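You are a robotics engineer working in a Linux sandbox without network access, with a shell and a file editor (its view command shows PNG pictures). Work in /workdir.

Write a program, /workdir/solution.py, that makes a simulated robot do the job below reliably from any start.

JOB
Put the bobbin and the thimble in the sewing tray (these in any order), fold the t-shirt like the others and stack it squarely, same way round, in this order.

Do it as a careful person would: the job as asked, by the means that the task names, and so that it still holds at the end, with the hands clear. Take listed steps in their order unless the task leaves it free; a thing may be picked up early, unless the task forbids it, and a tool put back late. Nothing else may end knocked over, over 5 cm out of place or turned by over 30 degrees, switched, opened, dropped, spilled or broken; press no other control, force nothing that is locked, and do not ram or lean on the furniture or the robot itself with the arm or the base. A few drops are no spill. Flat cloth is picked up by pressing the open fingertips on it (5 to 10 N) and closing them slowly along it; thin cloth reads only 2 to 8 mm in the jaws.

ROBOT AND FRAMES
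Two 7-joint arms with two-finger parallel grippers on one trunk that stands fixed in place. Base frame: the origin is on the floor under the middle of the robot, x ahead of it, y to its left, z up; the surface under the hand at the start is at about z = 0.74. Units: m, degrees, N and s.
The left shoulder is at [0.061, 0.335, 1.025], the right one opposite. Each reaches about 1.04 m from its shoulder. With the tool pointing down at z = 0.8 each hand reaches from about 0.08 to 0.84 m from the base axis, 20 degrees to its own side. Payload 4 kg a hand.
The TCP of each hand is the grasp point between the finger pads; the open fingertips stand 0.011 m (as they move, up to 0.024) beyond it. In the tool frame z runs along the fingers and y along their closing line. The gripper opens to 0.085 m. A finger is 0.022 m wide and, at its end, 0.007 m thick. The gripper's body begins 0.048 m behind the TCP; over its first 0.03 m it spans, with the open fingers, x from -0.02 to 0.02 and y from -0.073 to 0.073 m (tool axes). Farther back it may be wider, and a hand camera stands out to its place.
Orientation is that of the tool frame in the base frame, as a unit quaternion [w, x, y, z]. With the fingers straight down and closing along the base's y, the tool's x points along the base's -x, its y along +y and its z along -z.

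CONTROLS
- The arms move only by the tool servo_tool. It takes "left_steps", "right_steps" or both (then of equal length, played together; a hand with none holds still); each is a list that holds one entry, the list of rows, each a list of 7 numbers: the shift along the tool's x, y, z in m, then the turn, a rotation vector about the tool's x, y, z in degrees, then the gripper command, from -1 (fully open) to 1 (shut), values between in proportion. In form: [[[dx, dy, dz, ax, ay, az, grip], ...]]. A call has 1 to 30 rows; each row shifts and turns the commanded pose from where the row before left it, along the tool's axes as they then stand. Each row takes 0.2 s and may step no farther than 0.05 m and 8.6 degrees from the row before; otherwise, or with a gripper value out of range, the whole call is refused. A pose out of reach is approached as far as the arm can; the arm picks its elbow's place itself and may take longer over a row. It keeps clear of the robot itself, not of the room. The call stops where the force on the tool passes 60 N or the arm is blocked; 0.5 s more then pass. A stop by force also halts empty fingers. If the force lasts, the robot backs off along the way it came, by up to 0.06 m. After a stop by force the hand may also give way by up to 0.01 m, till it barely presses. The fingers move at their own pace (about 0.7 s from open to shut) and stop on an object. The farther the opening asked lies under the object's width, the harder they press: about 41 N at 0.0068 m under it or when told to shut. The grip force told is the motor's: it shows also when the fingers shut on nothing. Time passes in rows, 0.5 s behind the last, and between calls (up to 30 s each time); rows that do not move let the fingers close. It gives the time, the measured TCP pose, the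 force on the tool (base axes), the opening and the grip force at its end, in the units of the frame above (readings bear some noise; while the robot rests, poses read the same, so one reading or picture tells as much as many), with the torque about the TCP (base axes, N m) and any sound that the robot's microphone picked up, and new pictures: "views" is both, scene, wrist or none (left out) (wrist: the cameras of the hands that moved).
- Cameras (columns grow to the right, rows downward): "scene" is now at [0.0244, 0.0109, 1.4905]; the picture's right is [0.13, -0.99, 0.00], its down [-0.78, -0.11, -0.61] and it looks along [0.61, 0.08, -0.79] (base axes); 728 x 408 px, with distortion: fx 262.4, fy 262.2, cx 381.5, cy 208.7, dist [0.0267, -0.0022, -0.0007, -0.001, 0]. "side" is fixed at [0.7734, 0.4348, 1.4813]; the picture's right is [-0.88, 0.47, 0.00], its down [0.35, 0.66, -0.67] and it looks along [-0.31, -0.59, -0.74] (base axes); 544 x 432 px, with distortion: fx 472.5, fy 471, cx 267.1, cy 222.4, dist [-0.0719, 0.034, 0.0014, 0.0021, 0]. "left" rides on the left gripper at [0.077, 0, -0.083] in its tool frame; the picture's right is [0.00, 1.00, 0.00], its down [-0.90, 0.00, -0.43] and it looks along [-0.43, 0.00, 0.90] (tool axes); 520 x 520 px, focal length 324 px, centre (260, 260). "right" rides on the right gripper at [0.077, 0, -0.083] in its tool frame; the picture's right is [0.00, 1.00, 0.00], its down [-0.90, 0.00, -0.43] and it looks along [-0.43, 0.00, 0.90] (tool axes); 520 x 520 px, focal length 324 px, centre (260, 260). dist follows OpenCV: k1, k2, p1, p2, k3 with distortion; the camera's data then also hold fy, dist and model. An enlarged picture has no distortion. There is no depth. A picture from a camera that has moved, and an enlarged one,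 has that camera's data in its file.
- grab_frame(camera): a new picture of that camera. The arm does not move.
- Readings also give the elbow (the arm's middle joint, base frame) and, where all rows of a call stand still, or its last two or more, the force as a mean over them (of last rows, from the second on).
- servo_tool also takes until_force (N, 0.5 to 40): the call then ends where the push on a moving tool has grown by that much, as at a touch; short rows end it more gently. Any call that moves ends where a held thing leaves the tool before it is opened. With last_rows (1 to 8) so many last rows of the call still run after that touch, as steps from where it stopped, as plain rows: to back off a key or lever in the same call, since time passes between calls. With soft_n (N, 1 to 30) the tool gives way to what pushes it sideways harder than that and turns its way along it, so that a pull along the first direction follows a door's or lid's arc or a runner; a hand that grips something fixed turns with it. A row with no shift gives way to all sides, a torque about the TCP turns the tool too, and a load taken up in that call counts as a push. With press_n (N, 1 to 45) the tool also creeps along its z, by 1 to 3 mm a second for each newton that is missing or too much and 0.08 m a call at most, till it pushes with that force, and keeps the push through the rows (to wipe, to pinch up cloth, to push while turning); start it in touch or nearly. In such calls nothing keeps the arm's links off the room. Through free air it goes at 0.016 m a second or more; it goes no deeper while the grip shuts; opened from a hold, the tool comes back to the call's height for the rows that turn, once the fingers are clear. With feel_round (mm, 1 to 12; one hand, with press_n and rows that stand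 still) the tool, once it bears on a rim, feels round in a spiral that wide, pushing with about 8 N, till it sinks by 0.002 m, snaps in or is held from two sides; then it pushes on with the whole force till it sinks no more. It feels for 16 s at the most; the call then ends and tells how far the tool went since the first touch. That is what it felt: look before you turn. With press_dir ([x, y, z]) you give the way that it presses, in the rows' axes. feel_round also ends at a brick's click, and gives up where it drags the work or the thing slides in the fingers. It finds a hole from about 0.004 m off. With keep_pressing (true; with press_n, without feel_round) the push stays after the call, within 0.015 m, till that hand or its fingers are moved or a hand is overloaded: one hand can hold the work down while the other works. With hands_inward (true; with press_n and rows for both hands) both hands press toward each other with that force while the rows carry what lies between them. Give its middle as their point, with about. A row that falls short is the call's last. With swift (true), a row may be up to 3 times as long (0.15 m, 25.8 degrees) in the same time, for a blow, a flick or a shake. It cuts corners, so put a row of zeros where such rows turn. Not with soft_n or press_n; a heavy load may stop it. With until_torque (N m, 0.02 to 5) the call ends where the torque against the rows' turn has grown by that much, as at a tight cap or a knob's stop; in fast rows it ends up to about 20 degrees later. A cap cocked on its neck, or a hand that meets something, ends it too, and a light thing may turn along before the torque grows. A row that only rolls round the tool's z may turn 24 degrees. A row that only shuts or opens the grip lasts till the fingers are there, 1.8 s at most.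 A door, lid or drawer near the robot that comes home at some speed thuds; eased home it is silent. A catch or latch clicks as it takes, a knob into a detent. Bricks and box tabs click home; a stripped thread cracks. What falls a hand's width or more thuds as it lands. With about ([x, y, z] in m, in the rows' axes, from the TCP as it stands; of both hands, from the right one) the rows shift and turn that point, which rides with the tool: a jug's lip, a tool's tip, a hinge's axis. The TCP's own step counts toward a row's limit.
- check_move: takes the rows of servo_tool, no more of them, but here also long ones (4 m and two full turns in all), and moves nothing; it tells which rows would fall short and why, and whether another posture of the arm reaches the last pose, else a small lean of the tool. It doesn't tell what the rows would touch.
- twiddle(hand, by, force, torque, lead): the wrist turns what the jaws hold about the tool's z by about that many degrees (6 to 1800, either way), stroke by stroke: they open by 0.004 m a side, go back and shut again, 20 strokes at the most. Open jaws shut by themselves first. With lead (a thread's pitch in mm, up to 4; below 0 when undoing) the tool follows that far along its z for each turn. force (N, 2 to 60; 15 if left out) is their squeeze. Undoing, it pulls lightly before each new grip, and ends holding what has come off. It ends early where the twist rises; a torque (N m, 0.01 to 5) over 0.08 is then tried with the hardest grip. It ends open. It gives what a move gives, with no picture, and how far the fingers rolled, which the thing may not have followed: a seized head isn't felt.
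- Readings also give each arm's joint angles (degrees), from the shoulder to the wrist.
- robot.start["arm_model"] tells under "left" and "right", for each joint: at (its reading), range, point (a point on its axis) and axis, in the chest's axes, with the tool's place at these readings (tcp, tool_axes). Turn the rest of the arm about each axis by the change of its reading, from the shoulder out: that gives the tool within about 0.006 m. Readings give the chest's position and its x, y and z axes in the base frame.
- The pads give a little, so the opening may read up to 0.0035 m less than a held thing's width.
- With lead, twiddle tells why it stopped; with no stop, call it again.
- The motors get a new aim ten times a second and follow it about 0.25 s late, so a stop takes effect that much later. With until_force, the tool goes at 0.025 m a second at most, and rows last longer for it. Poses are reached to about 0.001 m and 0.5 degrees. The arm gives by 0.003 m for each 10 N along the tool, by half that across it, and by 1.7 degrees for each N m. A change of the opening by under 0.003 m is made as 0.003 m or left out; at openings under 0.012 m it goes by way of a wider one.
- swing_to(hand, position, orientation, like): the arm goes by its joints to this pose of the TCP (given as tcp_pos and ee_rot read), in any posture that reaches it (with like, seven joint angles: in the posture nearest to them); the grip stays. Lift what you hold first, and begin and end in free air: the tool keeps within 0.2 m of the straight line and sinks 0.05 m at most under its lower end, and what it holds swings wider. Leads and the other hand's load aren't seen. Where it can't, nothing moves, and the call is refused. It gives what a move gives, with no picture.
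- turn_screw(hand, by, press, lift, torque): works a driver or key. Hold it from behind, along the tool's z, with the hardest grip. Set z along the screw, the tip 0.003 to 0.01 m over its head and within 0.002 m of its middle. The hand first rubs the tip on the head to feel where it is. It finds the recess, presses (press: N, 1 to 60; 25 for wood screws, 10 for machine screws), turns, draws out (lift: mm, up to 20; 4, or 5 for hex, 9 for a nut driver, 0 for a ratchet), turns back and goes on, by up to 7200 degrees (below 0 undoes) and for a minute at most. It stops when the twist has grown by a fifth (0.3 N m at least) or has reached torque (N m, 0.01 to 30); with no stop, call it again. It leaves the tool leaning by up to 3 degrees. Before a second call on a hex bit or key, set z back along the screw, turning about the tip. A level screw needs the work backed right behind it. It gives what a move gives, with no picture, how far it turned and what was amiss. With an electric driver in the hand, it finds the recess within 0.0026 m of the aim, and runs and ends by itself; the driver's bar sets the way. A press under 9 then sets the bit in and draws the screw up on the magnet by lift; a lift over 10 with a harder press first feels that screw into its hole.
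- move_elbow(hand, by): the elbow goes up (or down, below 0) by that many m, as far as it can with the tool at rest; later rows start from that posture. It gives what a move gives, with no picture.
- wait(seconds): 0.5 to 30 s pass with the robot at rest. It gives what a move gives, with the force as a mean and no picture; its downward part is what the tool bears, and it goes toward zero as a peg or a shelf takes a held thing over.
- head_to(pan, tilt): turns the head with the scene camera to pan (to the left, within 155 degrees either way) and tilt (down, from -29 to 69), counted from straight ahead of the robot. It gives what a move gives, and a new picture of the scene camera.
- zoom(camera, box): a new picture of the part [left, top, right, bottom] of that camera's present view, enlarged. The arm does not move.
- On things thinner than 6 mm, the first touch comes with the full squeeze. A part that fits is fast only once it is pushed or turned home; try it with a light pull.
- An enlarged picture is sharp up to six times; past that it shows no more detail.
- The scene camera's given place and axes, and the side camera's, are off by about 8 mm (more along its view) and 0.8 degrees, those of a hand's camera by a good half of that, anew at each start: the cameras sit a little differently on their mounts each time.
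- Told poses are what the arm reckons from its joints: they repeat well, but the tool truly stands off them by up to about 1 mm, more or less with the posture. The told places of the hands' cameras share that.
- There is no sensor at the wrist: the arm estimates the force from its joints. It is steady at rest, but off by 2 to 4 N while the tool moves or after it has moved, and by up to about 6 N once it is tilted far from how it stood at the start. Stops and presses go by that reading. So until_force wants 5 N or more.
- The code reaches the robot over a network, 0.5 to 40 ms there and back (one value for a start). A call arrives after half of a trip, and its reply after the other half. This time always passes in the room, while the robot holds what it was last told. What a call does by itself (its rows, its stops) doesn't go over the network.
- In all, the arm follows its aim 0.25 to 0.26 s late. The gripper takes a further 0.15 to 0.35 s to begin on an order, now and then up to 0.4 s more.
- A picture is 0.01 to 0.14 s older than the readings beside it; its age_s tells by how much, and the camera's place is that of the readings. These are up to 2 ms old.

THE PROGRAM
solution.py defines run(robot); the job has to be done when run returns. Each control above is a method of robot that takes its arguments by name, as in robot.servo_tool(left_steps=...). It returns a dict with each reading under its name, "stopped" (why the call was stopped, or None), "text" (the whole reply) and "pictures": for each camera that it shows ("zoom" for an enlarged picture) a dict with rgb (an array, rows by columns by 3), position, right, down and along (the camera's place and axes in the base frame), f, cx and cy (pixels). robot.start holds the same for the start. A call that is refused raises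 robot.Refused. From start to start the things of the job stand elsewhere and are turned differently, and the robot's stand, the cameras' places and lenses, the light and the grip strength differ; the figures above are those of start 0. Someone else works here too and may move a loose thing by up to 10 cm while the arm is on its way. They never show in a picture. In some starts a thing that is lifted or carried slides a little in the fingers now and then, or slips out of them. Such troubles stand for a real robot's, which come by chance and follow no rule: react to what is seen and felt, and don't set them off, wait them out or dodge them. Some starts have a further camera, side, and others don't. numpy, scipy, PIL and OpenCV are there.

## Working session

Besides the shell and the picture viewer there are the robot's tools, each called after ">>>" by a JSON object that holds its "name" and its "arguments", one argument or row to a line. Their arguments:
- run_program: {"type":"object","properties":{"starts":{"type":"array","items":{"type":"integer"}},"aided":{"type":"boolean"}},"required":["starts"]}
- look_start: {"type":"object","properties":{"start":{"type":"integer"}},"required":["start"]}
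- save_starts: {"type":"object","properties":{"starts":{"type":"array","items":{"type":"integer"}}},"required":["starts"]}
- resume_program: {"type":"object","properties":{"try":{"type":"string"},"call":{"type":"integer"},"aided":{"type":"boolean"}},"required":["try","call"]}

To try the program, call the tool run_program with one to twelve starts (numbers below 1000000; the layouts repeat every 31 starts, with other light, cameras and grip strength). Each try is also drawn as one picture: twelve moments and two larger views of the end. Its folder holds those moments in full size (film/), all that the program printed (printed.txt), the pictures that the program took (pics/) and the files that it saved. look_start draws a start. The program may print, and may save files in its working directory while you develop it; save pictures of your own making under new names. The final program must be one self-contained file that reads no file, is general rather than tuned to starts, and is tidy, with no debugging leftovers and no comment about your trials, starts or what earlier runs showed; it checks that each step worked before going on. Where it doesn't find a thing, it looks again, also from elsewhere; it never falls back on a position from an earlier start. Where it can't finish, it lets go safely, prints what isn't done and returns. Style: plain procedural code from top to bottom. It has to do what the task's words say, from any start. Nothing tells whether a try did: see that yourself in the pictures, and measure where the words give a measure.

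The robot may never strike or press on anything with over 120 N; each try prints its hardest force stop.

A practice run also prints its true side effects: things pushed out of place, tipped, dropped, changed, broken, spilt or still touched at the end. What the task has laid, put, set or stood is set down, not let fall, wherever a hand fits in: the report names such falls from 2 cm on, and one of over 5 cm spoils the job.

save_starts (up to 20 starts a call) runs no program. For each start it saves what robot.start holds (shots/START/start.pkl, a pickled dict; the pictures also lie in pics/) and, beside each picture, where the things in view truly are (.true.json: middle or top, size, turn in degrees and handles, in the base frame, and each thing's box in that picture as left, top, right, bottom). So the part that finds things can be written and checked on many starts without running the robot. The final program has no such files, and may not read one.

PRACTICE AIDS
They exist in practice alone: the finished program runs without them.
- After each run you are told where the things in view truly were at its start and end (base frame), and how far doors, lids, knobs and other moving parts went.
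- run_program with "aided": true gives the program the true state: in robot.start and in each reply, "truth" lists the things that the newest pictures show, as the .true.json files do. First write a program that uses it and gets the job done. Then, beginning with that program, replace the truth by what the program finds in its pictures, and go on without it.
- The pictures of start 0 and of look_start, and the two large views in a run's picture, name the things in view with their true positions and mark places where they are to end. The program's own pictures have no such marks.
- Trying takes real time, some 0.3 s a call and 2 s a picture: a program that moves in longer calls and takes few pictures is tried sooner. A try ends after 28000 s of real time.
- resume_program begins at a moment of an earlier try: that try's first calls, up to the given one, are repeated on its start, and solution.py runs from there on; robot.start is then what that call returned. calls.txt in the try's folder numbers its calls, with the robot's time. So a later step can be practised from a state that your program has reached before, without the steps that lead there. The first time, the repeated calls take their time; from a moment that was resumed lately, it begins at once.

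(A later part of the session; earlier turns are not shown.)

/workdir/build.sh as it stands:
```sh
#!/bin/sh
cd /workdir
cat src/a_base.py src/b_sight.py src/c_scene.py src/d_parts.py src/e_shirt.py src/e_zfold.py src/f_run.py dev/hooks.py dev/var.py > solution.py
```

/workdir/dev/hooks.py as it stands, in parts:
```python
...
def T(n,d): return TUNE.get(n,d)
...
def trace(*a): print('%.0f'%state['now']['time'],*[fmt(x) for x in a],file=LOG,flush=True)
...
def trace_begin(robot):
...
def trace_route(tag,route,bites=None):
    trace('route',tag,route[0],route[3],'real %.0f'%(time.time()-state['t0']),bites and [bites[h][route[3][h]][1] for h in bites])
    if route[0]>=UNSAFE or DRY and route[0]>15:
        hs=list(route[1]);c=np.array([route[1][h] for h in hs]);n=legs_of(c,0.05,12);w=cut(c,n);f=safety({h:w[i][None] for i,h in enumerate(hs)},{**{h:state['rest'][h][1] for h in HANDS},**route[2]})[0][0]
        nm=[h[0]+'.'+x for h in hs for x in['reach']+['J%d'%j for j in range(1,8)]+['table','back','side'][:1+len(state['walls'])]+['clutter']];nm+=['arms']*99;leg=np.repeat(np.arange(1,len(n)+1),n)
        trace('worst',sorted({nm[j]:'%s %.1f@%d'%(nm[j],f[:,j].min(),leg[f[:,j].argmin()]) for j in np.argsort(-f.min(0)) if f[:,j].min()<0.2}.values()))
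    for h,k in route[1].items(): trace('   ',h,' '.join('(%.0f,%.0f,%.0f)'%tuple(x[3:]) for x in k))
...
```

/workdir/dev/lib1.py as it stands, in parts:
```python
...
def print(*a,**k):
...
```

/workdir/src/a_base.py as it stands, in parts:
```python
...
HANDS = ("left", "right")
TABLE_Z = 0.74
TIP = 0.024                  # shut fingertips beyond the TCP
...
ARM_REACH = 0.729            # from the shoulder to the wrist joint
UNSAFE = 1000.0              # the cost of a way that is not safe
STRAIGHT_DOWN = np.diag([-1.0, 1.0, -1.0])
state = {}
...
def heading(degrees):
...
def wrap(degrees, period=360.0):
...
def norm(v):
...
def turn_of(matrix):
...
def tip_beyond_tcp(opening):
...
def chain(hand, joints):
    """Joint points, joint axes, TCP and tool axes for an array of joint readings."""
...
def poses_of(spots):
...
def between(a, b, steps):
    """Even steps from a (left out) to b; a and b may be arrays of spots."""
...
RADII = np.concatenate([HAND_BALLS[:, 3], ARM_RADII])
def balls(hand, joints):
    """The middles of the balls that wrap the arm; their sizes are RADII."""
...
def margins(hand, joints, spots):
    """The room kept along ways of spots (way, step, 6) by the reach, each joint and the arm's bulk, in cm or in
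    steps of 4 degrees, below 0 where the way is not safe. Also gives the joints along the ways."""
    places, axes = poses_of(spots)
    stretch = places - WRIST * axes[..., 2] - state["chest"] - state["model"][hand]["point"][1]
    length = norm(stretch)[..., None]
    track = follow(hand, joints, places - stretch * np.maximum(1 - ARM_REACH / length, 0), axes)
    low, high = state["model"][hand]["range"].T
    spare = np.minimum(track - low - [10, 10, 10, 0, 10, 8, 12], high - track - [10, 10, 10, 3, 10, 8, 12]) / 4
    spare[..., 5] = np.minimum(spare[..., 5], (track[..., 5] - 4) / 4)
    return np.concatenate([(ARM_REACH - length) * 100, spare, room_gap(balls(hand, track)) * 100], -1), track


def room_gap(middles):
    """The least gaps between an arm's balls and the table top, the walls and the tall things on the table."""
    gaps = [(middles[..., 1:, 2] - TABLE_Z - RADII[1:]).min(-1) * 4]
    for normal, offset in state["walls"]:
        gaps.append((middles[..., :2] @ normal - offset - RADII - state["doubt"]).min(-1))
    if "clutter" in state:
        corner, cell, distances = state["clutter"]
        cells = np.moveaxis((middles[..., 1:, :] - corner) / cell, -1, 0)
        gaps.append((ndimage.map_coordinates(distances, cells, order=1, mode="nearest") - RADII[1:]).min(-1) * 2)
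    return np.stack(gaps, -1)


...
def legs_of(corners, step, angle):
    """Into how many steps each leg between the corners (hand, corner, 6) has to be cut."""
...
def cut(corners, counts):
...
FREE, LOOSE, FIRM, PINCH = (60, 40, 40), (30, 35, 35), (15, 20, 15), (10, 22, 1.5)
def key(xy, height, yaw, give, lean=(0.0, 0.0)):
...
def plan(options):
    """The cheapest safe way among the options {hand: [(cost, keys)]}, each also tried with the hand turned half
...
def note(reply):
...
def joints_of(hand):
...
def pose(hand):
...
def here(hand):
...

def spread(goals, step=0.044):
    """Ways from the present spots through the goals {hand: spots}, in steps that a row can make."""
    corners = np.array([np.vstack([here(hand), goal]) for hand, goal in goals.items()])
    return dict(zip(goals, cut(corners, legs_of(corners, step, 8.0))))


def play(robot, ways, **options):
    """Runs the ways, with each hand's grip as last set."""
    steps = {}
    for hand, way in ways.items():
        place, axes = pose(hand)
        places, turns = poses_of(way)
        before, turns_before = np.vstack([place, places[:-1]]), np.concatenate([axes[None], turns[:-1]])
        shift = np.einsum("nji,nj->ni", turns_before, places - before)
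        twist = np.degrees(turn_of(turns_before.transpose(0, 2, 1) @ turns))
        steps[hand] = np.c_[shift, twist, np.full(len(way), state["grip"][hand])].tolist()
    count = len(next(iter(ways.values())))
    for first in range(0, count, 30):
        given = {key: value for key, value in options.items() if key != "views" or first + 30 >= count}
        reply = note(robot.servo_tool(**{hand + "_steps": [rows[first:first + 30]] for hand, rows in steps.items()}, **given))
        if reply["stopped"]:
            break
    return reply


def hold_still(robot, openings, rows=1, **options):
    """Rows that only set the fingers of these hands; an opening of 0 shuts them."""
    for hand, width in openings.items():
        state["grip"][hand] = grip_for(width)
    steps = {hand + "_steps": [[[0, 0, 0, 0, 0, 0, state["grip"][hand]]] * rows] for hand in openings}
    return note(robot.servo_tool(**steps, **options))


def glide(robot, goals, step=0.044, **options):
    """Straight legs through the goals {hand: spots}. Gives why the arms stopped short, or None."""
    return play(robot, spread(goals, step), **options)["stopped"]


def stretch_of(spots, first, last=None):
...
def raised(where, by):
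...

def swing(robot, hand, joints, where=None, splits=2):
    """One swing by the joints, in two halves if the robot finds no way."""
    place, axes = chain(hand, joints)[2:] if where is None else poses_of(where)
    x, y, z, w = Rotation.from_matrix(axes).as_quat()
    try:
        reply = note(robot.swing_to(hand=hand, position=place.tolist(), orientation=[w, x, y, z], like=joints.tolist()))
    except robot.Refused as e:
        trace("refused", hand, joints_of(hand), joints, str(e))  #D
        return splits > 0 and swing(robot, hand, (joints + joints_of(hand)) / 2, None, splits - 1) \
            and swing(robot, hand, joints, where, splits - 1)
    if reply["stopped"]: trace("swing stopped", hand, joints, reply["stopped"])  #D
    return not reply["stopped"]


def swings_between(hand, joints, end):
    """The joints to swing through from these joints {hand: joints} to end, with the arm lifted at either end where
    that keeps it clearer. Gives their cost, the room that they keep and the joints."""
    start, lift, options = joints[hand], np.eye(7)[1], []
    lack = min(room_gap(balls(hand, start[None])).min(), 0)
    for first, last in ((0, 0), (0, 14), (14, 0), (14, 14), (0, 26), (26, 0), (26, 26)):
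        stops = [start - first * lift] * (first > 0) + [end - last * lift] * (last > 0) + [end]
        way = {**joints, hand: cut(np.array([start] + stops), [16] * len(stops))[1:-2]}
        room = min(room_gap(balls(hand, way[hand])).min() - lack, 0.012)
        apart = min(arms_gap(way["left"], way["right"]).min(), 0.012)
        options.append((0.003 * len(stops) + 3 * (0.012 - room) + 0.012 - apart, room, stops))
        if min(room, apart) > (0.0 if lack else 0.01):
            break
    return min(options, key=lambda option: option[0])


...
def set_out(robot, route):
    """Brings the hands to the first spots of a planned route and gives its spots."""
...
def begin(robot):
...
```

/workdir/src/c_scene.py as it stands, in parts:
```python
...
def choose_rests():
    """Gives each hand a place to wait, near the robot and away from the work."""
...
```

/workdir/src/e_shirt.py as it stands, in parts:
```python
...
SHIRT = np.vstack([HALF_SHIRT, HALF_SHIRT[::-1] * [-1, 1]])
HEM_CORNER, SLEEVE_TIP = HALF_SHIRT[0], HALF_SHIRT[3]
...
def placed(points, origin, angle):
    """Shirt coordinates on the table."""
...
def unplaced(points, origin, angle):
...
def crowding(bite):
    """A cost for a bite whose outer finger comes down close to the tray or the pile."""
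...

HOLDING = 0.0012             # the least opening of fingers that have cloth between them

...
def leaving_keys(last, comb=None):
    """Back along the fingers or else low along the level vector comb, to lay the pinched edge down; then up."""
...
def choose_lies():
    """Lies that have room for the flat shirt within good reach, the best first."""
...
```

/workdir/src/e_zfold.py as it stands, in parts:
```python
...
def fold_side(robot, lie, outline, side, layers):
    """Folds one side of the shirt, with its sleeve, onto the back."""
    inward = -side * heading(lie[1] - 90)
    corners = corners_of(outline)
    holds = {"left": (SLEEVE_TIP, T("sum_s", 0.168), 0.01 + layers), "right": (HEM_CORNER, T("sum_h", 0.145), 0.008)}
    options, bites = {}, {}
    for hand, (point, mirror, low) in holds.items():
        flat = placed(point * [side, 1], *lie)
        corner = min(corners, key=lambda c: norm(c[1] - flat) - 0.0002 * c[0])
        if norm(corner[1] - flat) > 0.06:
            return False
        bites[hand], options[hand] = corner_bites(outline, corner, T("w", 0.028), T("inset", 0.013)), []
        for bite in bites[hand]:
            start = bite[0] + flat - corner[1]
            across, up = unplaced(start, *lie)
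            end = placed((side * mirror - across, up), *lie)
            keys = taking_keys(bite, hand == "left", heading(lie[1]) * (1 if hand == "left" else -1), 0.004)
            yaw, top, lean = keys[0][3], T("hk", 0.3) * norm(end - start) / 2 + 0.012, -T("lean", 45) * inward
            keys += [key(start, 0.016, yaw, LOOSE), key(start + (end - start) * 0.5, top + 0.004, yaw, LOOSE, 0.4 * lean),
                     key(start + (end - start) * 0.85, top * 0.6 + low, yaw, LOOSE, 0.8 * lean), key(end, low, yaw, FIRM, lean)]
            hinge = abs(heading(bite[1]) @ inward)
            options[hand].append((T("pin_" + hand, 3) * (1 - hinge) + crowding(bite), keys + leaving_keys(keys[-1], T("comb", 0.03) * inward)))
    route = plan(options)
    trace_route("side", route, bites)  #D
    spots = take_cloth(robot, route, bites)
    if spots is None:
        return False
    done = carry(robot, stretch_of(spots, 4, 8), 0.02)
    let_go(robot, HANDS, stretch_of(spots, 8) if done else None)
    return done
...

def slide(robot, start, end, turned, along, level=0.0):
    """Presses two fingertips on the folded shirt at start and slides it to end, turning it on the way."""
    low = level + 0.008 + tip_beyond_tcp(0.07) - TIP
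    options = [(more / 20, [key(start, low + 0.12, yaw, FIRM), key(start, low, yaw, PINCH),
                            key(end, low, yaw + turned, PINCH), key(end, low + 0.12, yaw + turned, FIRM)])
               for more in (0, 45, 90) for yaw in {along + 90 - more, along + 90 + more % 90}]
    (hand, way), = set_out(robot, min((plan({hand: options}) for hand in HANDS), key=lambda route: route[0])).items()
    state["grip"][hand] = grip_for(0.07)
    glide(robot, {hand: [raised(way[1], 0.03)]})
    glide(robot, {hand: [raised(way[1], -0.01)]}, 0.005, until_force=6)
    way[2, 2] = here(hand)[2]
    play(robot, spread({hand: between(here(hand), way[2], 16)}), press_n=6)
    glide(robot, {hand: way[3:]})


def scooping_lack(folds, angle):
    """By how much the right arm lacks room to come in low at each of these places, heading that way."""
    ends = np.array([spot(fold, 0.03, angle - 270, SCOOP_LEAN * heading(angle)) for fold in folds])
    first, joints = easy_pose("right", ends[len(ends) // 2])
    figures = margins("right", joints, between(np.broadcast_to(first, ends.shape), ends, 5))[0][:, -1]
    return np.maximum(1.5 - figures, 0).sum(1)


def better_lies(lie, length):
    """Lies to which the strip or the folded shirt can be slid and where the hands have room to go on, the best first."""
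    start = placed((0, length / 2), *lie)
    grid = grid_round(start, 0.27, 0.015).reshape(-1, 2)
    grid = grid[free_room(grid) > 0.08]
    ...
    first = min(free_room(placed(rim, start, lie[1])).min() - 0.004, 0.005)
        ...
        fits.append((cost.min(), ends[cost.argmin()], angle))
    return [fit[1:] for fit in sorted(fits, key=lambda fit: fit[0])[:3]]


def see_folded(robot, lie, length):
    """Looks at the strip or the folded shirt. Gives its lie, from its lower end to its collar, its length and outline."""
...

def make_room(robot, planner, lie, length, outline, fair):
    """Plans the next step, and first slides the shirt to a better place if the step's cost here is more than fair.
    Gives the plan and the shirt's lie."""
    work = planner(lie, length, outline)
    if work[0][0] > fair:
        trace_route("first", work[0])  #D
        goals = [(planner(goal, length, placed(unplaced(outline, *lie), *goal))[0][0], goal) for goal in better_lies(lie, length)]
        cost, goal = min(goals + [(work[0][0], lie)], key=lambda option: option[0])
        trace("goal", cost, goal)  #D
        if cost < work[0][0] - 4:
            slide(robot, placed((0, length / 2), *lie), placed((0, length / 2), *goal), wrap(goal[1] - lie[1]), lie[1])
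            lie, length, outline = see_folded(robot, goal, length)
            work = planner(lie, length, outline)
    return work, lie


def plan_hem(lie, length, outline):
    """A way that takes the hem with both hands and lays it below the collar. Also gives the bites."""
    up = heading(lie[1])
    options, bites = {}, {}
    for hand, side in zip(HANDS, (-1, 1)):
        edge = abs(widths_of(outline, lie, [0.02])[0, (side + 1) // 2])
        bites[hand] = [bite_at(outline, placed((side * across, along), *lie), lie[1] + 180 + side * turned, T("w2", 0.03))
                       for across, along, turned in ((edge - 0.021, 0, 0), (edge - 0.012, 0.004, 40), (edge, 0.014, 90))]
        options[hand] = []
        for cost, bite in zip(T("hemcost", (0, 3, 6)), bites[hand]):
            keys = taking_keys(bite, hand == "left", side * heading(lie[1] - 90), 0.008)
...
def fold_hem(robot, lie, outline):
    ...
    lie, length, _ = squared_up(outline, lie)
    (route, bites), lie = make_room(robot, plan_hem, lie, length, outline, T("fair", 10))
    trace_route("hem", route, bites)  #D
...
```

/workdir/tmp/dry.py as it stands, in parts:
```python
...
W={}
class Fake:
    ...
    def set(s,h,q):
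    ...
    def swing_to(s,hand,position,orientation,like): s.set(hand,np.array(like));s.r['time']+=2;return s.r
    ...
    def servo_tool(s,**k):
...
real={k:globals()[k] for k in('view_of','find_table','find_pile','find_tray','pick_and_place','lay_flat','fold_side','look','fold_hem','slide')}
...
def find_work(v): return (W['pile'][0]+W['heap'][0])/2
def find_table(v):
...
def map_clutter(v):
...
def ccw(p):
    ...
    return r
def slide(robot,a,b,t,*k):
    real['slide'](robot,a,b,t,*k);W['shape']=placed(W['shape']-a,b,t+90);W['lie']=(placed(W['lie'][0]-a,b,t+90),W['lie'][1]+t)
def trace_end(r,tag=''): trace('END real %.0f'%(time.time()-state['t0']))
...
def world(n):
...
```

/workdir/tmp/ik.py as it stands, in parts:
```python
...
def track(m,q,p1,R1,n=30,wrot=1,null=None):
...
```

View /workdir/tmp/a.png

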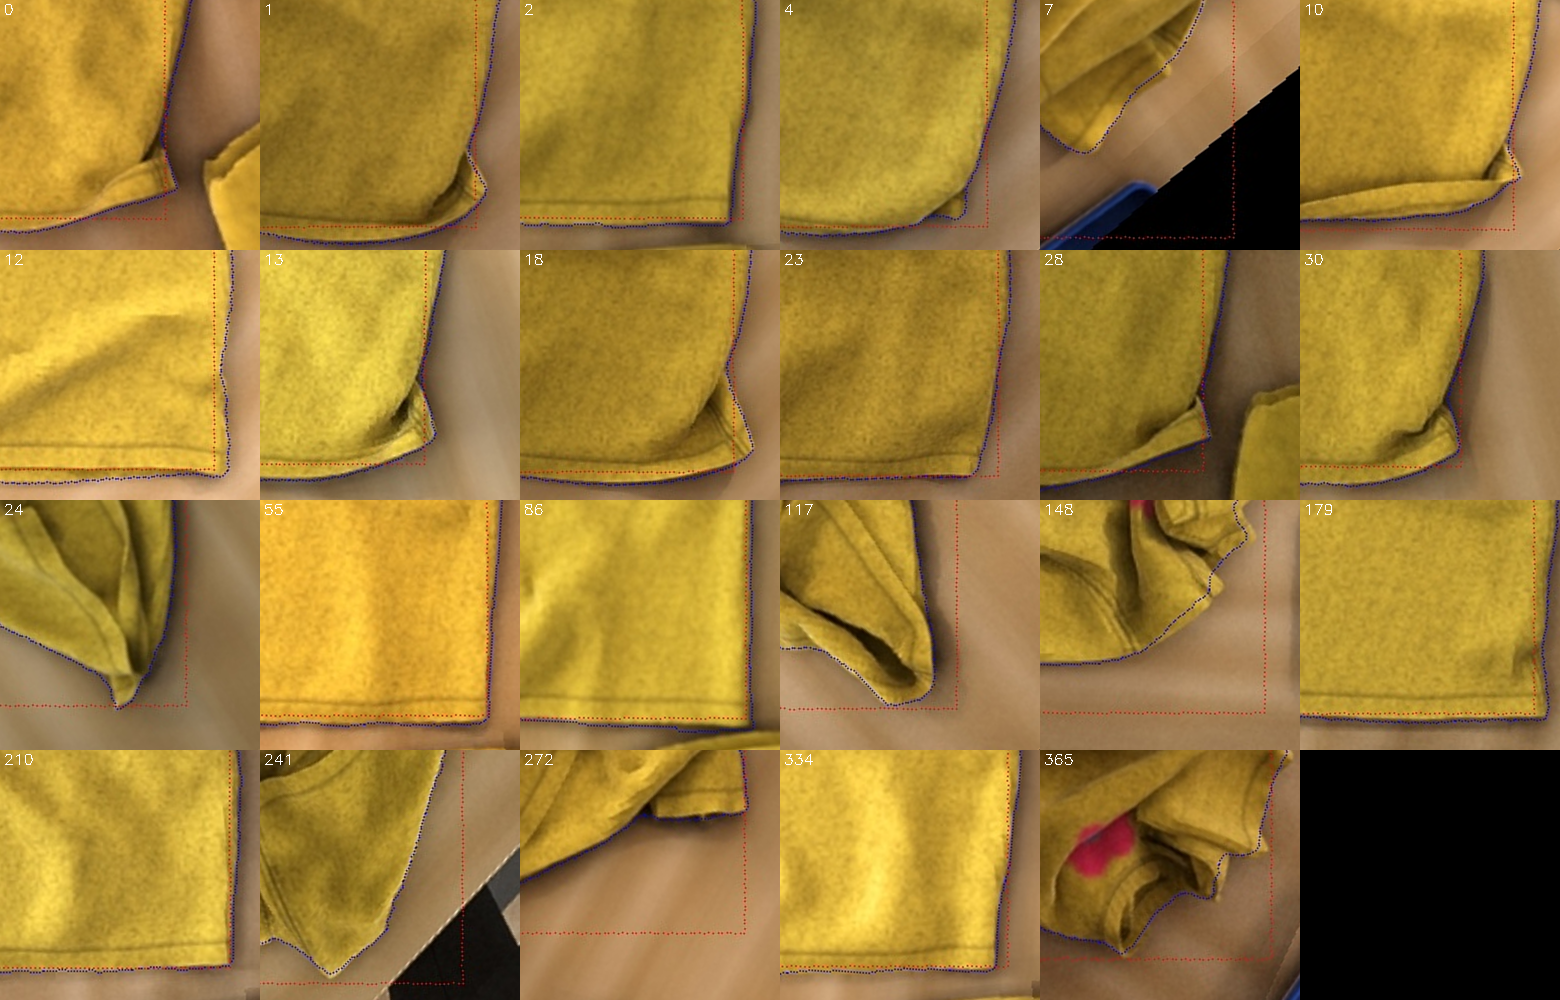

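```bash
cd /workdir && for s in 029_start2 029_start12 029_start23 029_start0 029_start1 029_start4 029_start10 029_start13 029_start18 029_start28 029_start30 020_start55 020_start179; do echo "== $s"; grep -A7 'route lay' runs/$s/log.txt | grep -v worst | sed 's/real [0-9]*//' | grep -v '^[0-9]* *left' | grep -v 'pinch left' | cut -c1-260; done
```

```text
== 029_start2
135 route lay 0.8148 {'left': 0, 'right': 0}  None
135     right (-250,0,-0) (-250,0,-0) (-250,-0,0) (-250,-0,0) (-223,-1,0) (-196,-4,-1) (-197,13,5) (-196,8,3) (-196,2,1) (-196,1,0) (-196,0,0) (-196,0,-0) (-196,0,-0)
166 pinch right [   0.458   -0.175    0.742 -249.637    0.638    0.115] 0 21.1
171 pinch right [   0.46    -0.174    0.742 -250.05    -0.216    0.291] 0.0016 27.7
175 carry None (0.0021 0.0016)
== 029_start12
127 route lay 15.62 {'left': 0, 'right': 0}  None
127     right (-238,-0,-0) (-237,-0,-0) (-237,-1,1) (-237,-3,5) (-188,-8,-6) (-119,12,-15) (-128,64,12) (-140,59,12) (-151,23,2) (-154,-0,-1) (-154,-0,-0) (-154,0,-0) (-154,4,-0)
157 pinch right [   0.57    -0.285    0.743 -237.285   -3.262    4.784] 0 19.3
162 pinch right [   0.575   -0.281    0.744 -237.285   -2.85     4.821] 0.0035 25.4
166 carry None (0.0018 0.0032)
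176 carry None (0.0018 0.0032)
== 029_start23
149 route lay 17.56 {'left': 0, 'right': 0}  None
149     right (-211,0,-1) (-211,-0,-1) (-210,-0,-0) (-210,-2,1) (-163,-9,-16) (-108,27,-27) (-111,63,15) (-120,55,18) (-126,19,5) (-127,-5,-2) (-128,-1,-0) (-128,-0,-0) (-128,-0,-0)
182 pinch right [   0.65    -0.265    0.742 -210.018   -1.423    1.33 ] 0.002 8
188 carry None (0.0016 0.002)
196 carry None (0.0016 0.002)
215 flat (([ 0.826 -0.216] 132.2) 0.006009 0.0323) top 0.759
== 029_start0
119 route lay 9.635 {'left': 0, 'right': 0}  None
119     right (-80,0,-1) (-79,0,-1) (-79,0,-0) (-79,-0,1) (-59,3,6) (-35,2,21) (-48,22,29) (-50,17,29) (-39,-25,10) (-42,-6,3) (-43,-1,0) (-43,-0,0) (-43,-0,0)
137 pinch right [  0.63   -0.152   0.742 -78.393  -0.178   0.145] 0 32.1
142 pinch right [  0.637  -0.152   0.742 -78.877   0.26    0.677] 0.0015 40.7
147 carry None (0.0015 0.0015)
155 carry None (0.0015 0.0015)
== 029_start1
150 route lay 9.996 {'left': 0, 'right': 0}  None
150     right (-243,-0,0) (-243,-0,0) (-243,-0,0) (-243,-0,-0) (-194,-2,-5) (-132,15,-15) (-109,52,5) (-127,43,13) (-142,12,-13) (-152,5,-6) (-154,1,0) (-153,1,2) (-152,1,4)
185 pinch right [   0.493   -0.098    0.742 -243.087    0.593    0.309] 0 25
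190 pinch right [   0.497   -0.098    0.742 -243.598   -0.255    0.023] 0.0017 31.8
== 029_start4
123 route lay 14.19 {'left': 0, 'right': 0}  None
123     right (-259,-0,2) (-260,-0,1) (-261,-1,2) (-260,-1,5) (-197,-11,-25) (-145,26,-18) (-127,60,20) (-140,55,17) (-154,21,-0) (-153,-2,-7) (-154,-0,-1) (-154,0,0) (-154,1,0)
147 pinch right [   0.605   -0.195    0.743 -260.58    -0.352    5.257] 0.0017 36.4
154 carry None (0.0017 0.0017)
162 carry None (0.0017 0.0017)
183 flat (([ 0.848 -0.264] 138.2) 0.006777 0.04116) top 0.77
== 029_start10
121 route lay 19.66 {'left': 0, 'right': 0}  None
121     right (-227,-0,-0) (-227,-0,-0) (-227,-0,-0) (-227,0,-0) (-191,0,-1) (-155,2,-0) (-152,50,9) (-154,46,8) (-155,15,3) (-155,-4,-1) (-155,-0,-0) (-155,0,0) (-155,1,0)
144 pinch right [   0.526   -0.462    0.741 -227.18     0.256    0.013] 0 32
148 pinch right [   0.53    -0.459    0.741 -227.134   -0.059    0.151] 0.0016 39.8
155 carry None (0.0016 0.0016)
162 carry None (0.0016 0.0016)
== 029_start13
141 route lay 4.547 {'left': 0, 'right': 0}  None
141     right (-255,-0,0) (-255,-0,1) (-255,-0,1) (-255,-0,0) (-237,-2,1) (-217,-10,-0) (-220,20,6) (-220,16,4) (-220,-3,-2) (-220,-2,-0) (-220,-0,0) (-220,-0,0) (-220,-0,0)
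171 pinch right [   0.42    -0.173    0.742 -255.046    0.167    0.594] 0 22.3
176 pinch right [   0.424   -0.172    0.742 -255.207    0.119    0.342] 0.0016 28.5
181 carry None (0.0016 0.0016)
188 carry None (0.0016 0.0016)
== 029_start18
134 route lay 6.978 {'left': 0, 'right': 0}  None
134     right (-220,-34,-12) (-225,-10,-14) (-237,-3,-4) (-241,0,-1) (-196,5,8) (-155,11,7) (-155,43,20) (-156,40,17) (-156,6,2) (-157,2,0) (-157,0,0) (-157,0,0) (-157,0,0)
163 pinch right [   0.526   -0.226    0.742 -240.826    0.913   -0.935] 0 29.7
169 pinch right [   0.529   -0.223    0.742 -240.257    0.563   -0.856] 0.0016 37.3
174 carry None (0.0012 0.0016)
180 carry None (0.0016 0.0016)
== 029_start28
122 route lay 5.144 {'left': 0, 'right': 0}  None
122     right (-270,0,-0) (-270,0,-0) (-270,0,-0) (-270,0,0) (-246,-1,2) (-222,-6,3) (-220,5,-1) (-221,1,0) (-221,-2,1) (-221,-8,3) (-220,-8,4) (-221,-8,3) (-221,-3,1)
153 pinch right [   0.476   -0.245    0.742 -270.162    0.649    0.323] 0.0016 21.7
157 carry None (0.0019 0.0016)
164 carry None (0.0019 0.0016)
== 029_start30
130 route lay 13.47 {'left': 0, 'right': 0}  None
130     right (-65,-0,1) (-65,-0,1) (-65,0,1) (-65,0,-1) (-53,0,-3) (-46,-2,-5) (-40,51,16) (-40,48,10) (-38,12,3) (-38,3,1) (-38,0,-0) (-38,0,-0) (-38,0,-0)
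162 pinch right [  0.543  -0.208   0.742 -65.092   0.614  -0.528] 0 25.2
167 pinch right [  0.548  -0.205   0.742 -65.505   0.385  -0.248] 0.0016 30.7
173 carry None (0.002 0.0016)
== 020_start55
128 route lay 1.523 {'left': 0, 'right': 0}  None
128     right (-238,0,-0) (-238,0,-0) (-238,0,-0) (-238,0,-0) (-215,1,0) (-192,5,2) (-193,22,5) (-192,17,4) (-192,3,1) (-192,0,0) (-192,-0,0) (-192,-0,0) (-192,-0,0)
158 pinch right [   0.475   -0.236    0.743 -238.154    0.1     -0.056] 0 21.3
163 pinch right [   0.478   -0.234    0.742 -238.054   -0.056   -0.1  ] 0.0015 25.7
167 carry None (0.0015 0.0015)
174 carry None (0.0015 0.0015)
== 020_start179
131 route lay 5.471 {'left': 0, 'right': 0}  None
131     right (-237,1,-1) (-237,0,-1) (-237,-0,0) (-237,-1,1) (-210,-0,1) (-176,3,0) (-163,41,-2) (-176,33,2) (-184,-13,-2) (-185,-3,-0) (-186,-1,0) (-186,-0,0) (-186,-0,0)
162 pinch right [   0.477   -0.236    0.743 -237.129   -0.413    1.399] 0 34.4
167 pinch right [   0.478   -0.234    0.743 -237.129   -0.577    1.097] 0.0016 43.9
172 carry None (0.0016 0.0013)
179 carry None (0.0016 0.0013)
```

```bash
cd /workdir && grep -h -E "refused|tight|swing stopped" runs/029_*/log.txt runs/028_*/log.txt | cut -c1-330 | head -14; grep -B3 -A3 "STOP" runs/029_start2/log.txt | cut -c1-220; grep -h "left the tool" runs/029_start4/joints.txt | cut -c1-300
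```

```text
85 refused left [-17.2   5.4   3.1 101.3  -0.4  73.4   1. ] [ 45.953  29.885   0.125  94.182  -0.075  55.939 -30.809] it found no way there; nothing moved
88 refused left [ 14.   17.7   1.2  97.7  -0.1  64.6 -15. ] [ 45.953  29.885   0.125  94.182  -0.075  55.939 -30.809] it found no way there; nothing moved
89 refused left [ 29.8  23.9   0.2  95.7   0.3  60.5 -23.6] [ 45.953  29.885   0.125  94.182  -0.075  55.939 -30.809] it found no way there; nothing moved
0 tight travel 0.1134 -0.02379 ((left [ 45.   1.  -1. 103.   8.  68. -48.]) (right [ -6.   5.  -0. 101.   0.  73.   0.]))
338 tight travel 0.03298 0.012 ((right [ -6.   5.  -0. 101.   0.  73.   0.]) (left [ 61.  57.   1.  47.  -0.  77. -17.]) (right [ 11.  18.   1.  91.   0.  59. -15.]) (right [ 11.  32.   1.  91.   0.  59. -15.]))
354 refused left [-18.8   5.3   1.2 101.4   0.   73.2   0.3] [ 60.959  56.711   1.432  46.587  -0.104  76.839 -16.9  ] it found no way there; nothing moved
357 refused left [20.6 31.1  0.5 73.8  0.4 75.2 -8.7] [ 60.959  56.711   1.432  46.587  -0.104  76.839 -16.9  ] it found no way there; nothing moved
359 refused left [ 40.5  44.    0.1  60.    0.9  76.2 -13.4] [ 60.959  56.711   1.432  46.587  -0.104  76.839 -16.9  ] it found no way there; nothing moved
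360 tight travel 0.03598 0.012 ((left [-20.   5.  -0. 101.   0.  73.   0.]) (right [ -6.   5.  -0. 101.   0.  73.   0.]) (left [ 61.  57.   1.  47.  -0.  77. -17.]) (right [ 11.  18.   1.  91.   0.  59. -15.]) (right [ 11.  32.   1.  91.   0.  59. -15.]))
365 refused left [-18.1   5.3   2.1 101.5  -0.3  73.3   0.7] [ 60.959  56.711   1.432  46.587  -0.104  76.839 -16.9  ] it found no way there; nothing moved
367 refused left [21.2 31.   1.1 74.   0.2 75.  -8.7] [ 60.959  56.711   1.432  46.587  -0.104  76.839 -16.9  ] it found no way there; nothing moved
370 refused left [ 40.8  44.    0.5  59.9   0.6  76.3 -13.1] [ 60.959  56.711   1.432  46.587  -0.104  76.839 -16.9  ] it found no way there; nothing moved
372 tight travel 0.03598 0.012 ((left [-20.   5.  -0. 101.   0.  73.   0.]) (right [ -6.   5.  -0. 101.   0.  73.   0.]) (left [ 61.  57.   1.  47.  -0.  77. -17.]) (right [ 11.  18.   1.  91.   0.  59. -15.]) (right [ 11.  32.   1.  91.   0.  59. -15.]))
376 refused left [-18.4   5.3   2.  101.4  -0.4  73.4   0.6] [ 60.959  56.711   1.432  46.587  -0.104  76.839 -16.9  ] it found no way there; nothing moved
286 pinch left [ 0.625 -0.006  0.743 63.185 -0.098 -0.06 ] 0.0023 27
290 pinch right [  0.549  -0.246   0.742 -90.648   0.241  -0.407] 0.0029 27.7
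295 carry None (0.0023 0.0023)
299 STOP stopped in row 2 (left hand): the arm was blocked (arm near the robot's body); the commanded pose is now the m [ 92.  53.  30. 117.  74.  21. -29.] [ 59.  46.  30. 125.  62.  14. -11.] [-0.  2.  0.] [1. 1. 3.]
301 pat 0 {'right': 0}
338 side1 (([ 0.449 -0.244] 91.3) 0.009575 [[-0.083 -0.088 -0.086 -0.082 -0.077 -0.073 -0.069] [ 0.054  0.065  0.076  0.079  0.078  0.079  0.075]]) top 0.792
338 route hem 6.994 {'left': 1, 'right': 0} real 786 (227.2 267.2)
326.3 [-19.   5.   2. 101.  -0.  74.   0.] [0.38  0.447 1.044] [-1.  1.  1.] 0.0597 [ 24.  65.  17.  30. -16.  83. -67.] [ 0.73  -0.09   0.867] [ 0.  2. -4.] 0.0696 stopped in row 3 (right hand): the held thing left the tool; the commanded pose is now the
408.5 [-20.   5.   1. 102.  -0.  73.   0.] [0.379 0.447 1.044] [-2. -0.  0.] 0.0603 [ 22.  67.  -1.  28.   4.  73. -27.] [ 0.777 -0.051  0.865] [ 0.  3. -4.] 0.0705 stopped in row 3 (right hand): the held thing left the tool; the commanded pose is now the
```

```bash
cd /workdir && cp -r src src_029 && python3 - <<'E'
import re
p='src/a_base.py';s=open(p).read()
s=s.replace('''    spare[..., 5] = np.minimum(spare[..., 5], (track[..., 5] - 4) / 4)
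''','''    spare[..., 5] = np.minimum(spare[..., 5], (track[..., 5] - 14) / 4)
''')
s=s.replace('''    """The least gaps between an arm's balls and the table top, the walls and the tall things on the table."""
    gaps = [(middles[..., 1:, 2] - TABLE_Z - RADII[1:]).min(-1) * 4]
''','''    """The least gaps between an arm's balls and the table top, the trunk, the walls and the tall things on the table."""
    gaps = [(middles[..., 1:, 2] - TABLE_Z - RADII[1:]).min(-1) * 4, (norm(middles[..., :2]) - RADII - TRUNK).min(-1)]
''')
s=s.replace('''UNSAFE = 1000.0 ''','''TRUNK = 0.1                  # radius that the arms keep out of
UNSAFE = 1000.0 ''')
a=s.index('def spread(goals');b=s.index('def hold_still')
s=s[:a]+'''def play(robot, ways, **options):
    """Runs the ways {hand: (places, axes)}, with each hand's grip as last set. Gives why they ended early, or None."""
    count, done = len(next(iter(ways.values()))[0]), 0
    for _ in range(count // 30 + 4):
        steps = {}
        for hand, (places, turns) in ways.items():
            place, axes = pose(hand)
            places, turns = np.vstack([place, places[done:done + 30]]), np.concatenate([axes[None], turns[done:done + 30]])
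            shift = np.einsum("nji,nj->ni", turns[:-1], np.diff(places, axis=0))
            twist = np.degrees(turn_of(turns[:-1].transpose(0, 2, 1) @ turns[1:]))
            share = np.minimum(0.0495 / np.maximum(norm(shift), 1e-9), 1), np.minimum(8.5 / np.maximum(norm(twist), 1e-9), 1)
            rows = np.c_[shift * share[0][:, None], twist * share[1][:, None], np.full(len(shift), state["grip"][hand])]
            steps[hand + "_steps"] = [rows.tolist()]
        given = {name: value for name, value in options.items() if name != "views" or done + 30 >= count}
        stopped = note(robot.servo_tool(**steps, **given))["stopped"]
        if stopped and not ("left the tool" in stopped and min(state["grip"][hand] for hand in ways) < 0.9):
            return stopped
        done += 30 if not stopped else int(np.argmin(sum(norm(way[0][done:done + 30] - pose(hand)[0]) for hand, way in ways.items())))
        if done >= count:
            return None
    return stopped


'''+s[b:]
s=s.replace('''    return play(robot, spread(goals, step), **options)["stopped"]
''','''    corners = np.array([np.vstack([here(hand), goal]) for hand, goal in goals.items()])
    ways = cut(corners, legs_of(corners, step, 8.0))
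    return play(robot, {hand: poses_of(way) for hand, way in zip(goals, ways)}, **options)
''')
a=s.index('def swing(robot');b=s.index('def swings_between')
s=s[:a]+'''def swing(robot, hand, joints, where=None, splits=2):
    """One swing by the joints; where the robot finds no way, in halves and at last by rows."""
    place, axes = chain(hand, joints)[2:] if where is None else poses_of(where)
    x, y, z, w = Rotation.from_matrix(axes).as_quat()
    try:
        return not note(robot.swing_to(hand=hand, position=place.tolist(), orientation=[w, x, y, z], like=joints.tolist()))["stopped"]
    except robot.Refused as e:
        trace("refused", hand, joints_of(hand), joints, str(e))  #D
        if splits:
            return swing(robot, hand, (joints + joints_of(hand)) / 2, None, splits - 1) and swing(robot, hand, joints, where, splits - 1)
        way = between(joints_of(hand), joints, int(abs(joints - joints_of(hand)).sum() / 3) + 1)
        return not play(robot, {hand: chain(hand, way)[2:]})


'''+s[b:]
open(p,'w').write(s)

p='dev/hooks.py';s=open(p).read()
s=s.replace("['table','back','side'][:1+len(state['walls'])]","['table','trunk','back','side'][:2+len(state['walls'])]")
open(p,'w').write(s)
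E
grep -n "spread(\|play(" src/*.py; cat > tmp/t30.py <<'E'
import sys;sys.argv=sys.argv[:1]
exec(open('/workdir/tmp/dry.py').read())
begin(Fake(2))
for h,q in(('left',[92,53,30,117,74,21,-29]),('right',[59,46,30,125,62,14,-11])):
    b=balls(h,np.array(q,float));print(h,np.c_[b,norm(b[:,:2])-RADII].round(3))
E
./build.sh; python3 tmp/t30.py; grep -n "^29[0-9]" runs/029_start2/joints.txt | cut -c1-220
```

```text
src/a_base.py:339:def play(robot, ways, **options):
src/a_base.py:374:    return play(robot, {hand: poses_of(way) for hand, way in zip(goals, ways)}, **options)
src/a_base.py:401:        return not play(robot, {hand: chain(hand, way)[2:]})
src/e_zfold.py:116:    play(robot, spread({hand: between(here(hand), way[2], 16)}), press_n=6)
left [[ 0.408 -0.021  0.766  0.393]
 [ 0.36  -0.015  0.788  0.335]
 [ 0.389 -0.036  0.814  0.365]
 [ 0.327 -0.015  0.814  0.296]
 [ 0.364 -0.042  0.847  0.334]
 [ 0.313 -0.099  0.809  0.302]
 [ 0.341  0.013  0.87   0.314]
 [ 0.267 -0.086  0.871  0.249]
 [ 0.312 -0.032  0.865  0.267]
 [ 0.271 -0.037  0.908  0.225]
 [ 0.229 -0.042  0.951  0.185]
 [ 0.187 -0.046  0.994  0.137]
 [ 0.154 -0.037  1.064  0.109]
 [ 0.121 -0.027  1.135  0.074]
 [ 0.088 -0.018  1.205  0.037]
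 [ 0.054 -0.008  1.276 -0.017]
 [ 0.057  0.06   1.226  0.022]
 [ 0.059  0.127  1.175  0.085]
 [ 0.061  0.195  1.125  0.152]]
right [[ 0.475 -0.23   0.764  0.511]
 [ 0.474 -0.211  0.813  0.493]
 [ 0.435 -0.213  0.794  0.458]
 [ 0.462 -0.195  0.851  0.47 ]
 [ 0.412 -0.198  0.826  0.425]
 [ 0.441 -0.117  0.821  0.43 ]
 [ 0.419 -0.232  0.879  0.453]
 [ 0.407 -0.11   0.891  0.39 ]
 [ 0.417 -0.179  0.878  0.407]
 [ 0.392 -0.156  0.928  0.374]
 [ 0.367 -0.134  0.978  0.343]
 [ 0.342 -0.112  1.027  0.303]
 [ 0.312 -0.102  1.099  0.278]
 [ 0.282 -0.092  1.171  0.247]
 [ 0.252 -0.082  1.243  0.213]
 [ 0.222 -0.072  1.315  0.162]
 [ 0.191 -0.124  1.257  0.168]
 [ 0.159 -0.176  1.199  0.183]
 [ 0.128 -0.228  1.141  0.21 ]]
122:290.0 [31. 63.  0. 53. -0. 64. 86.] [ 0.624 -0.006  0.769] [ 1.  0. -1.] 0.0023 [10. 45. -0. 96.  1. 39. 79.] [ 0.549 -0.245  0.766] [-1. -0.  7.] 0.0029 
123:294.7 [ 90.  53.  29. 117.  76.  22. -30.] [ 0.408 -0.021  0.774] [-1.  0.  2.] 0.0023 [ 66.  50.  43. 125.   4.   7.  46.] [ 0.473 -0.233  0.768] [1. 0. 7.] 0.0023 
124:296.3 [ 90.  52.  29. 117.  76.  22. -30.] [ 0.409 -0.021  0.774] [-1.  1.  2.] 0.02 [ 66.  50.  44. 125.   4.   7.  46.] [ 0.473 -0.233  0.769] [1. 1. 3.] 0.02 
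125:299.4 [ 92.  53.  30. 117.  74.  21. -29.] [ 0.405 -0.022  0.775] [-0.  2.  0.] 0.0203 [ 59.  46.  30. 125.  62.  14. -11.] [ 0.469 -0.234  0.769] [1. 1. 3.] 0.02 stopped in row 2 (left hand): the arm was blocked (ar
```

```bash
cd /workdir && sed -i 's/^TRUNK = 0.1  /TRUNK = 0.05 /' src/a_base.py && sed -i 's/^HOLDING = 0.0012 /HOLDING = 0.00135/' src/e_shirt.py && python3 - <<'E'
p='src/e_zfold.py';s=open(p).read()
a=s.index('def slide(robot');b=s.index('def scooping_lack')
s=s[:a]+'''def plan_slide(lie, goal, length):
    """A way that presses open fingertips on the folded shirt and slides it to the goal; a strip takes both hands."""
    low, turned = 0.008 + tip_beyond_tcp(0.08) - TIP, wrap(goal[1] - lie[1])
    start, end = placed((0, length / 2), *lie), placed((0, length / 2), *goal)

    def options(along):
        stops = [(start + (end - start) * share + along * heading(lie[1] + turned * share), turned * share) for share in np.linspace(0, 1, 4)]
        steps = [(*stops[0], 0.13, LOOSE)] + [(*stop, 0.0, (20, 22, 2.5)) for stop in stops] + [(*stops[-1], 0.12, LOOSE)]
        return [(abs(more) / 20, [key(place, low + up, lie[1] + more + angle, give) for place, angle, up, give in steps]) for more in (0, 45, -45, 90)]

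    if length > 0.25:
        return plan({"left": options(0.085), "right": options(-0.085)})
    return min((plan({hand: options(0.0)}) for hand in HANDS), key=lambda route: route[0])


def slide(robot, route):
    spots = set_out(robot, route)
    hold_still(robot, {hand: 0.08 for hand in spots})
    glide(robot, {hand: [raised(way[1], 0.035)] for hand, way in spots.items()})
    for hand, way in spots.items():
        glide(robot, {hand: [raised(way[1], -0.012)]}, 0.005, until_force=6)
        rise = 0.011 * np.sin(np.radians(norm(way[1:5, 4:])))
        way[1:5, 2] = here(hand)[2] + rise - rise[0]
    glide(robot, stretch_of(spots, 2, 5), 0.012, press_n=6)
    trace("slid", [here(hand) - way[4] for hand, way in spots.items()])  #D
    glide(robot, {hand: [raised(here(hand), 0.04), way[5]] for hand, way in spots.items()})


'''+s[b:]
a=s.index('def make_room');b=s.index('def plan_hem')
s=s[:a]+'''def make_room(robot, planner, lie, length, outline, fair):
    """Plans the next step, and first slides the shirt to a better place if the step's cost here is more than fair.
    Gives the plan and the shirt's lie."""
    work = planner(lie, length, outline)
    if work[0][0] > fair:
        trace_route("first", work[0])  #D
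        best = work[0][0] - 2, None, None
        for goal in better_lies(lie, length):
            cost = planner(goal, length, placed(unplaced(outline, *lie), *goal))[0][0]
            route = plan_slide(lie, goal, length) if cost < best[0] else None
            trace("goal", cost, goal, route and route[0])  #D
            if route and route[0] < UNSAFE and cost + route[0] / 10 < best[0]:
                best = cost + route[0] / 10, goal, route
            if best[0] < fair:
                break
        _, goal, route = best
        if route:
            trace_route("slide", route)  #D
            slide(robot, route)
            lie, length, outline = see_folded(robot, goal, length)
            work = planner(lie, length, outline)
    return work, lie


'''+s[b:]
s=s.replace('''                       for across, along, turned in ((edge - 0.021, 0, 0), (edge - 0.012, 0.004, 40), (edge, 0.014, 90))]''','''                       for across, along, turned in ((edge - T("hin", 0.021), 0, 0), (edge - 0.012, 0.004, 40))]''')
s=s.replace('T("hemcost", (0, 3, 6))','T("hemcost", (0, 5))').replace('T("fair", 10)','T("fair", 5)')
s=s.replace('T("pin_" + hand, 3)','T("pin_" + hand, 15 if hand == "right" else 5)')
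s=s.replace('''leaving_keys(keys[-1], T("comb", 0.03) * inward)''','''leaving_keys(keys[-1], T("comb", 0.03) * inward if T("comb", 0.03) else None)''')
s=s.replace('''(SLEEVE_TIP, T("sum_s", 0.168), 0.01 + layers), "right": (HEM_CORNER, T("sum_h", 0.145), 0.008)}''','''(SLEEVE_TIP, T("sum_s", 0.176) + T("far_s", 0.006) * side, 0.01 + layers), "right": (HEM_CORNER, T("sum_h", 0.158) + T("far_h", 0.006) * side, 0.008)}''')
s=s.replace('''for fit in sorted(fits, key=lambda fit: fit[0])[:3]]''','''for fit in sorted(fits, key=lambda fit: fit[0])[:4]]''')
open(p,'w').write(s)
p='tmp/dry.py';s=open(p).read()
s=s.replace('''def slide(robot,a,b,t,*k):
    real['slide'](robot,a,b,t,*k);W['shape']=placed(W['shape']-a,b,t+90);W['lie']=(placed(W['lie'][0]-a,b,t+90),W['lie'][1]+t)''','''real['plan_slide']=plan_slide
def plan_slide(lie,goal,length):
    r=real['plan_slide'](lie,goal,length);W[id(r)]=(lie,goal,r);return r
def slide(robot,route):
    real['slide'](robot,route);lie,goal,_=W[id(route)];W['shape']=placed(unplaced(W['shape'],*lie),*goal);W['lie']=(placed(unplaced(W['lie'][0],*lie),*goal),W['lie'][1]+goal[1]-lie[1])''')
open(p,'w').write(s)
E
cat tmp/dry2.py; sed -i 's/if a==.hem. else/if a in("hem","side") else/' tmp/dsum.py; ./build.sh; time python3 tmp/dry.py 4 2>&1 | cut -c1-250 | grep -v "^[0-9]* *\(left\|right\)\|pinch\|carry\|part\|hover\|grip\|set "
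```

```text
import sys;ARGS=sys.argv[1:];sys.argv=sys.argv[:1]
exec(open('/workdir/tmp/dry.py').read())
for n in ARGS:
    print('=====',n);n=int(n);world(n);state.clear();robot=Fake(n);begin(robot);trace_begin(robot);state['middle']=find_work(0);find_table(0);state['doubt']=0.005;state['tray']=W['tray'];state['pile']=W['pile'];map_clutter(0);choose_rests()
    state['eye']='right';lie=choose_lies()[0];W['lie']=lie;p=W['poly']=SHIRT.copy();p[:,0]=np.clip(p[:,0],-0.078,0.078);W['shape']=placed(p,*lie)
    try:
        stack(robot,*fold_hem(robot,lie,ccw(W['shape'])));trace_end(0)
    except GiveUp as e: print('GIVEUP',e)
===== 4
0 TUNE {}
54 lies (2.79 [ 0.839 -0.263] 135 0.01805 0.004525)
61 route lay 1018 {'left': 0, 'right': 0} real 4 None
61 worst (r.reach -0.2@7)
61 route lay 1024 {'left': 0, 'right': 0} real 8 None
61 worst (r.reach -0.9@6)
61 route lay 8.724 {'left': 0, 'right': 0} real 10 None
93 route side 10.16 {'left': 1, 'right': 0} real 13 (-145 175)
117 route side 11.7 {'left': 1, 'right': 1} real 15 (52.62 -5)
140 route first 12.91 {'left': 0, 'right': 0} real 23 None
140 goal 25.04 ([ 0.658 -0.246] 30) None
140 goal 26.32 ([ 0.718 -0.292] 78) None
140 goal 15.13 ([ 0.691 -0.291] 62) None
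140 goal 28.84 ([ 0.686 -0.264] 38) None
140 route hem 12.91 {'left': 0, 'right': 0} real 43 (265 265)
165 route stack 7.499 {'right': 0} real 44 None
172 scooped 0.011 [   0.589   -0.086    0.754 -184.997    4.837   54.84 ]
185 END real 44
185 pat 0 {'right': 0}
206 END real 44
real	0m44.689s
user	0m50.896s
sys	0m0.184s
```

```bash
cd /workdir && cat > tmp/t31.py <<'E'
import sys;ARGS=sys.argv[1:];sys.argv=sys.argv[:1]
exec(open('/workdir/tmp/dry.py').read())
n=int(ARGS[0]);world(n);state.clear();robot=Fake(n);begin(robot);trace_begin(robot);state['middle']=find_work(0);find_table(0);state['doubt']=0.005;state['tray']=W['tray'];state['pile']=W['pile'];map_clutter(0);choose_rests()
lie=choose_lies()[0];p=SHIRT.copy();p[:,0]=np.clip(p[:,0],-0.078,0.078);print(W['table'],W['tray'],W['pile'])
for g in better_lies(lie,0.315)+[(np.array([0.5,-0.24]),a) for a in (10,30,50)]:
    r,b=real['plan_hem'](g,0.315,ccw(placed(p,*g)));print('---',g,[crowding(b[h][r[3][h]]) for h in HANDS]);trace_route('hem',r,b)
E
python3 tmp/t31.py 4 | cut -c1-250
```

```text
0 TUNE {}
0 lies (2.79 [ 0.839 -0.263] 135 0.01805 0.004525)
(0.0, 0.402, -0.55) (array([0.632, 0.09 ]), 0.0, array([0.13, 0.1 ])) (array([ 0.609, -0.388]), -22.0, array([0.178, 0.163]))
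--- (array([ 0.589, -0.204]), np.float64(38.0)) [0, 0]
0 route hem 16.93 {'left': 0, 'right': 0} real 8 (218 218)
0 worst (arms -1.0@3)
0     left (301,-7,-10) (300,5,-9) (298,-5,-1) (288,13,-0) (295,12,-3) (301,3,-16) (303,-0,-21) (306,3,-23) (313,4,-26) (326,7,-29)
0     right (-234,-1,1) (-235,-3,2) (-235,-9,6) (-236,4,-6) (-242,-10,-5) (-234,-2,9) (-236,11,2) (-236,20,-4) (-233,25,-5) (-229,28,-6)
--- (array([ 0.591, -0.201]), np.float64(30.0)) [0, 0]
0 route hem 17.44 {'left': 0, 'right': 0} real 14 (210 210)
0 worst (arms -0.2@3)
0     left (298,-2,-3) (298,1,-2) (294,3,3) (293,13,-7) (296,10,-6) (298,5,-15) (300,5,-23) (302,8,-28) (307,11,-28) (325,14,-25)
0     right (-241,-1,-0) (-241,-2,1) (-242,-6,3) (-241,-2,3) (-247,-15,-1) (-244,-1,5) (-245,13,0) (-244,19,2) (-244,22,4) (-246,24,7)
--- (array([ 0.603, -0.22 ]), np.float64(46.0)) [0, 0]
0 route hem 15.3 {'left': 0, 'right': 0} real 18 (226 226)
0 worst ()
0     left (137,2,-3) (136,0,-0) (130,6,-6) (106,9,8) (122,9,7) (140,-7,-21) (137,-5,-27) (137,-2,-31) (137,-1,-33) (138,1,-36)
0     right (-221,-10,-8) (-223,-11,0) (-224,-9,8) (-225,-4,4) (-223,-15,22) (-219,-4,25) (-225,13,0) (-225,21,-4) (-223,25,-4) (-221,28,-4)
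--- (array([ 0.65 , -0.234]), np.float64(54.0)) [0, 0]
0 route hem 14.14 {'left': 0, 'right': 0} real 21 (234 234)
0     left (144,13,-3) (144,6,-5) (145,9,-6) (157,-5,-19) (153,-2,-16) (153,-2,-21) (152,-3,-32) (146,-0,-33) (144,1,-33) (144,3,-34)
0     right (-197,-1,-7) (-208,-1,-14) (-215,-11,1) (-215,-6,5) (-215,-5,9) (-217,6,5) (-216,19,-3) (-214,26,-4) (-212,30,-3) (-210,33,-3)
--- (array([ 0.5 , -0.24]), 10) [0, 0]
0 route hem 23.01 {'left': 0, 'right': 1} real 29 (190 230)
0 worst (arms -0.3@3)
0     left (100,-1,1) (100,-1,7) (87,5,-6) (107,-3,-14) (114,-2,-17) (105,-3,-18) (105,3,-27) (108,9,-29) (114,12,-29) (124,14,-29)
0     right (-212,0,2) (-208,-1,-1) (-216,1,7) (-221,-2,2) (-228,-2,4) (-223,-9,7) (-226,-5,4) (-228,2,4) (-233,5,5) (-239,9,8)
--- (array([ 0.5 , -0.24]), 30) [0, 0]
0 route hem 8.9 {'left': 0, 'right': 0} real 37 (210 210)
0     left (296,-7,-10) (294,4,-10) (292,2,-8) (291,8,-11) (293,9,-8) (298,0,-13) (299,-9,-24) (299,-5,-26) (300,-3,-26) (301,-1,-29)
0     right (-239,-0,2) (-239,-1,2) (-240,-3,5) (-240,-3,6) (-243,-10,5) (-241,-18,2) (-244,-4,1) (-245,3,-4) (-246,6,-2) (-254,11,-2)
--- (array([ 0.5 , -0.24]), 50) [0, np.float64(14.54233676960421)]
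0 route hem 23.52 {'left': 1, 'right': 0} real 48 (190 230)
0 worst ()
0     left (280,0,0) (280,0,-0) (280,2,-1) (278,5,-0) (278,5,-1) (278,2,-15) (278,-9,-33) (280,-19,-41) (282,-23,-33) (282,-21,-32)
0     right (-220,-0,-0) (-220,-1,-0) (-220,-2,1) (-220,-3,2) (-220,-3,2) (-219,-8,-3) (-217,-3,-9) (-217,4,-11) (-216,7,-10) (-217,11,-9)
```

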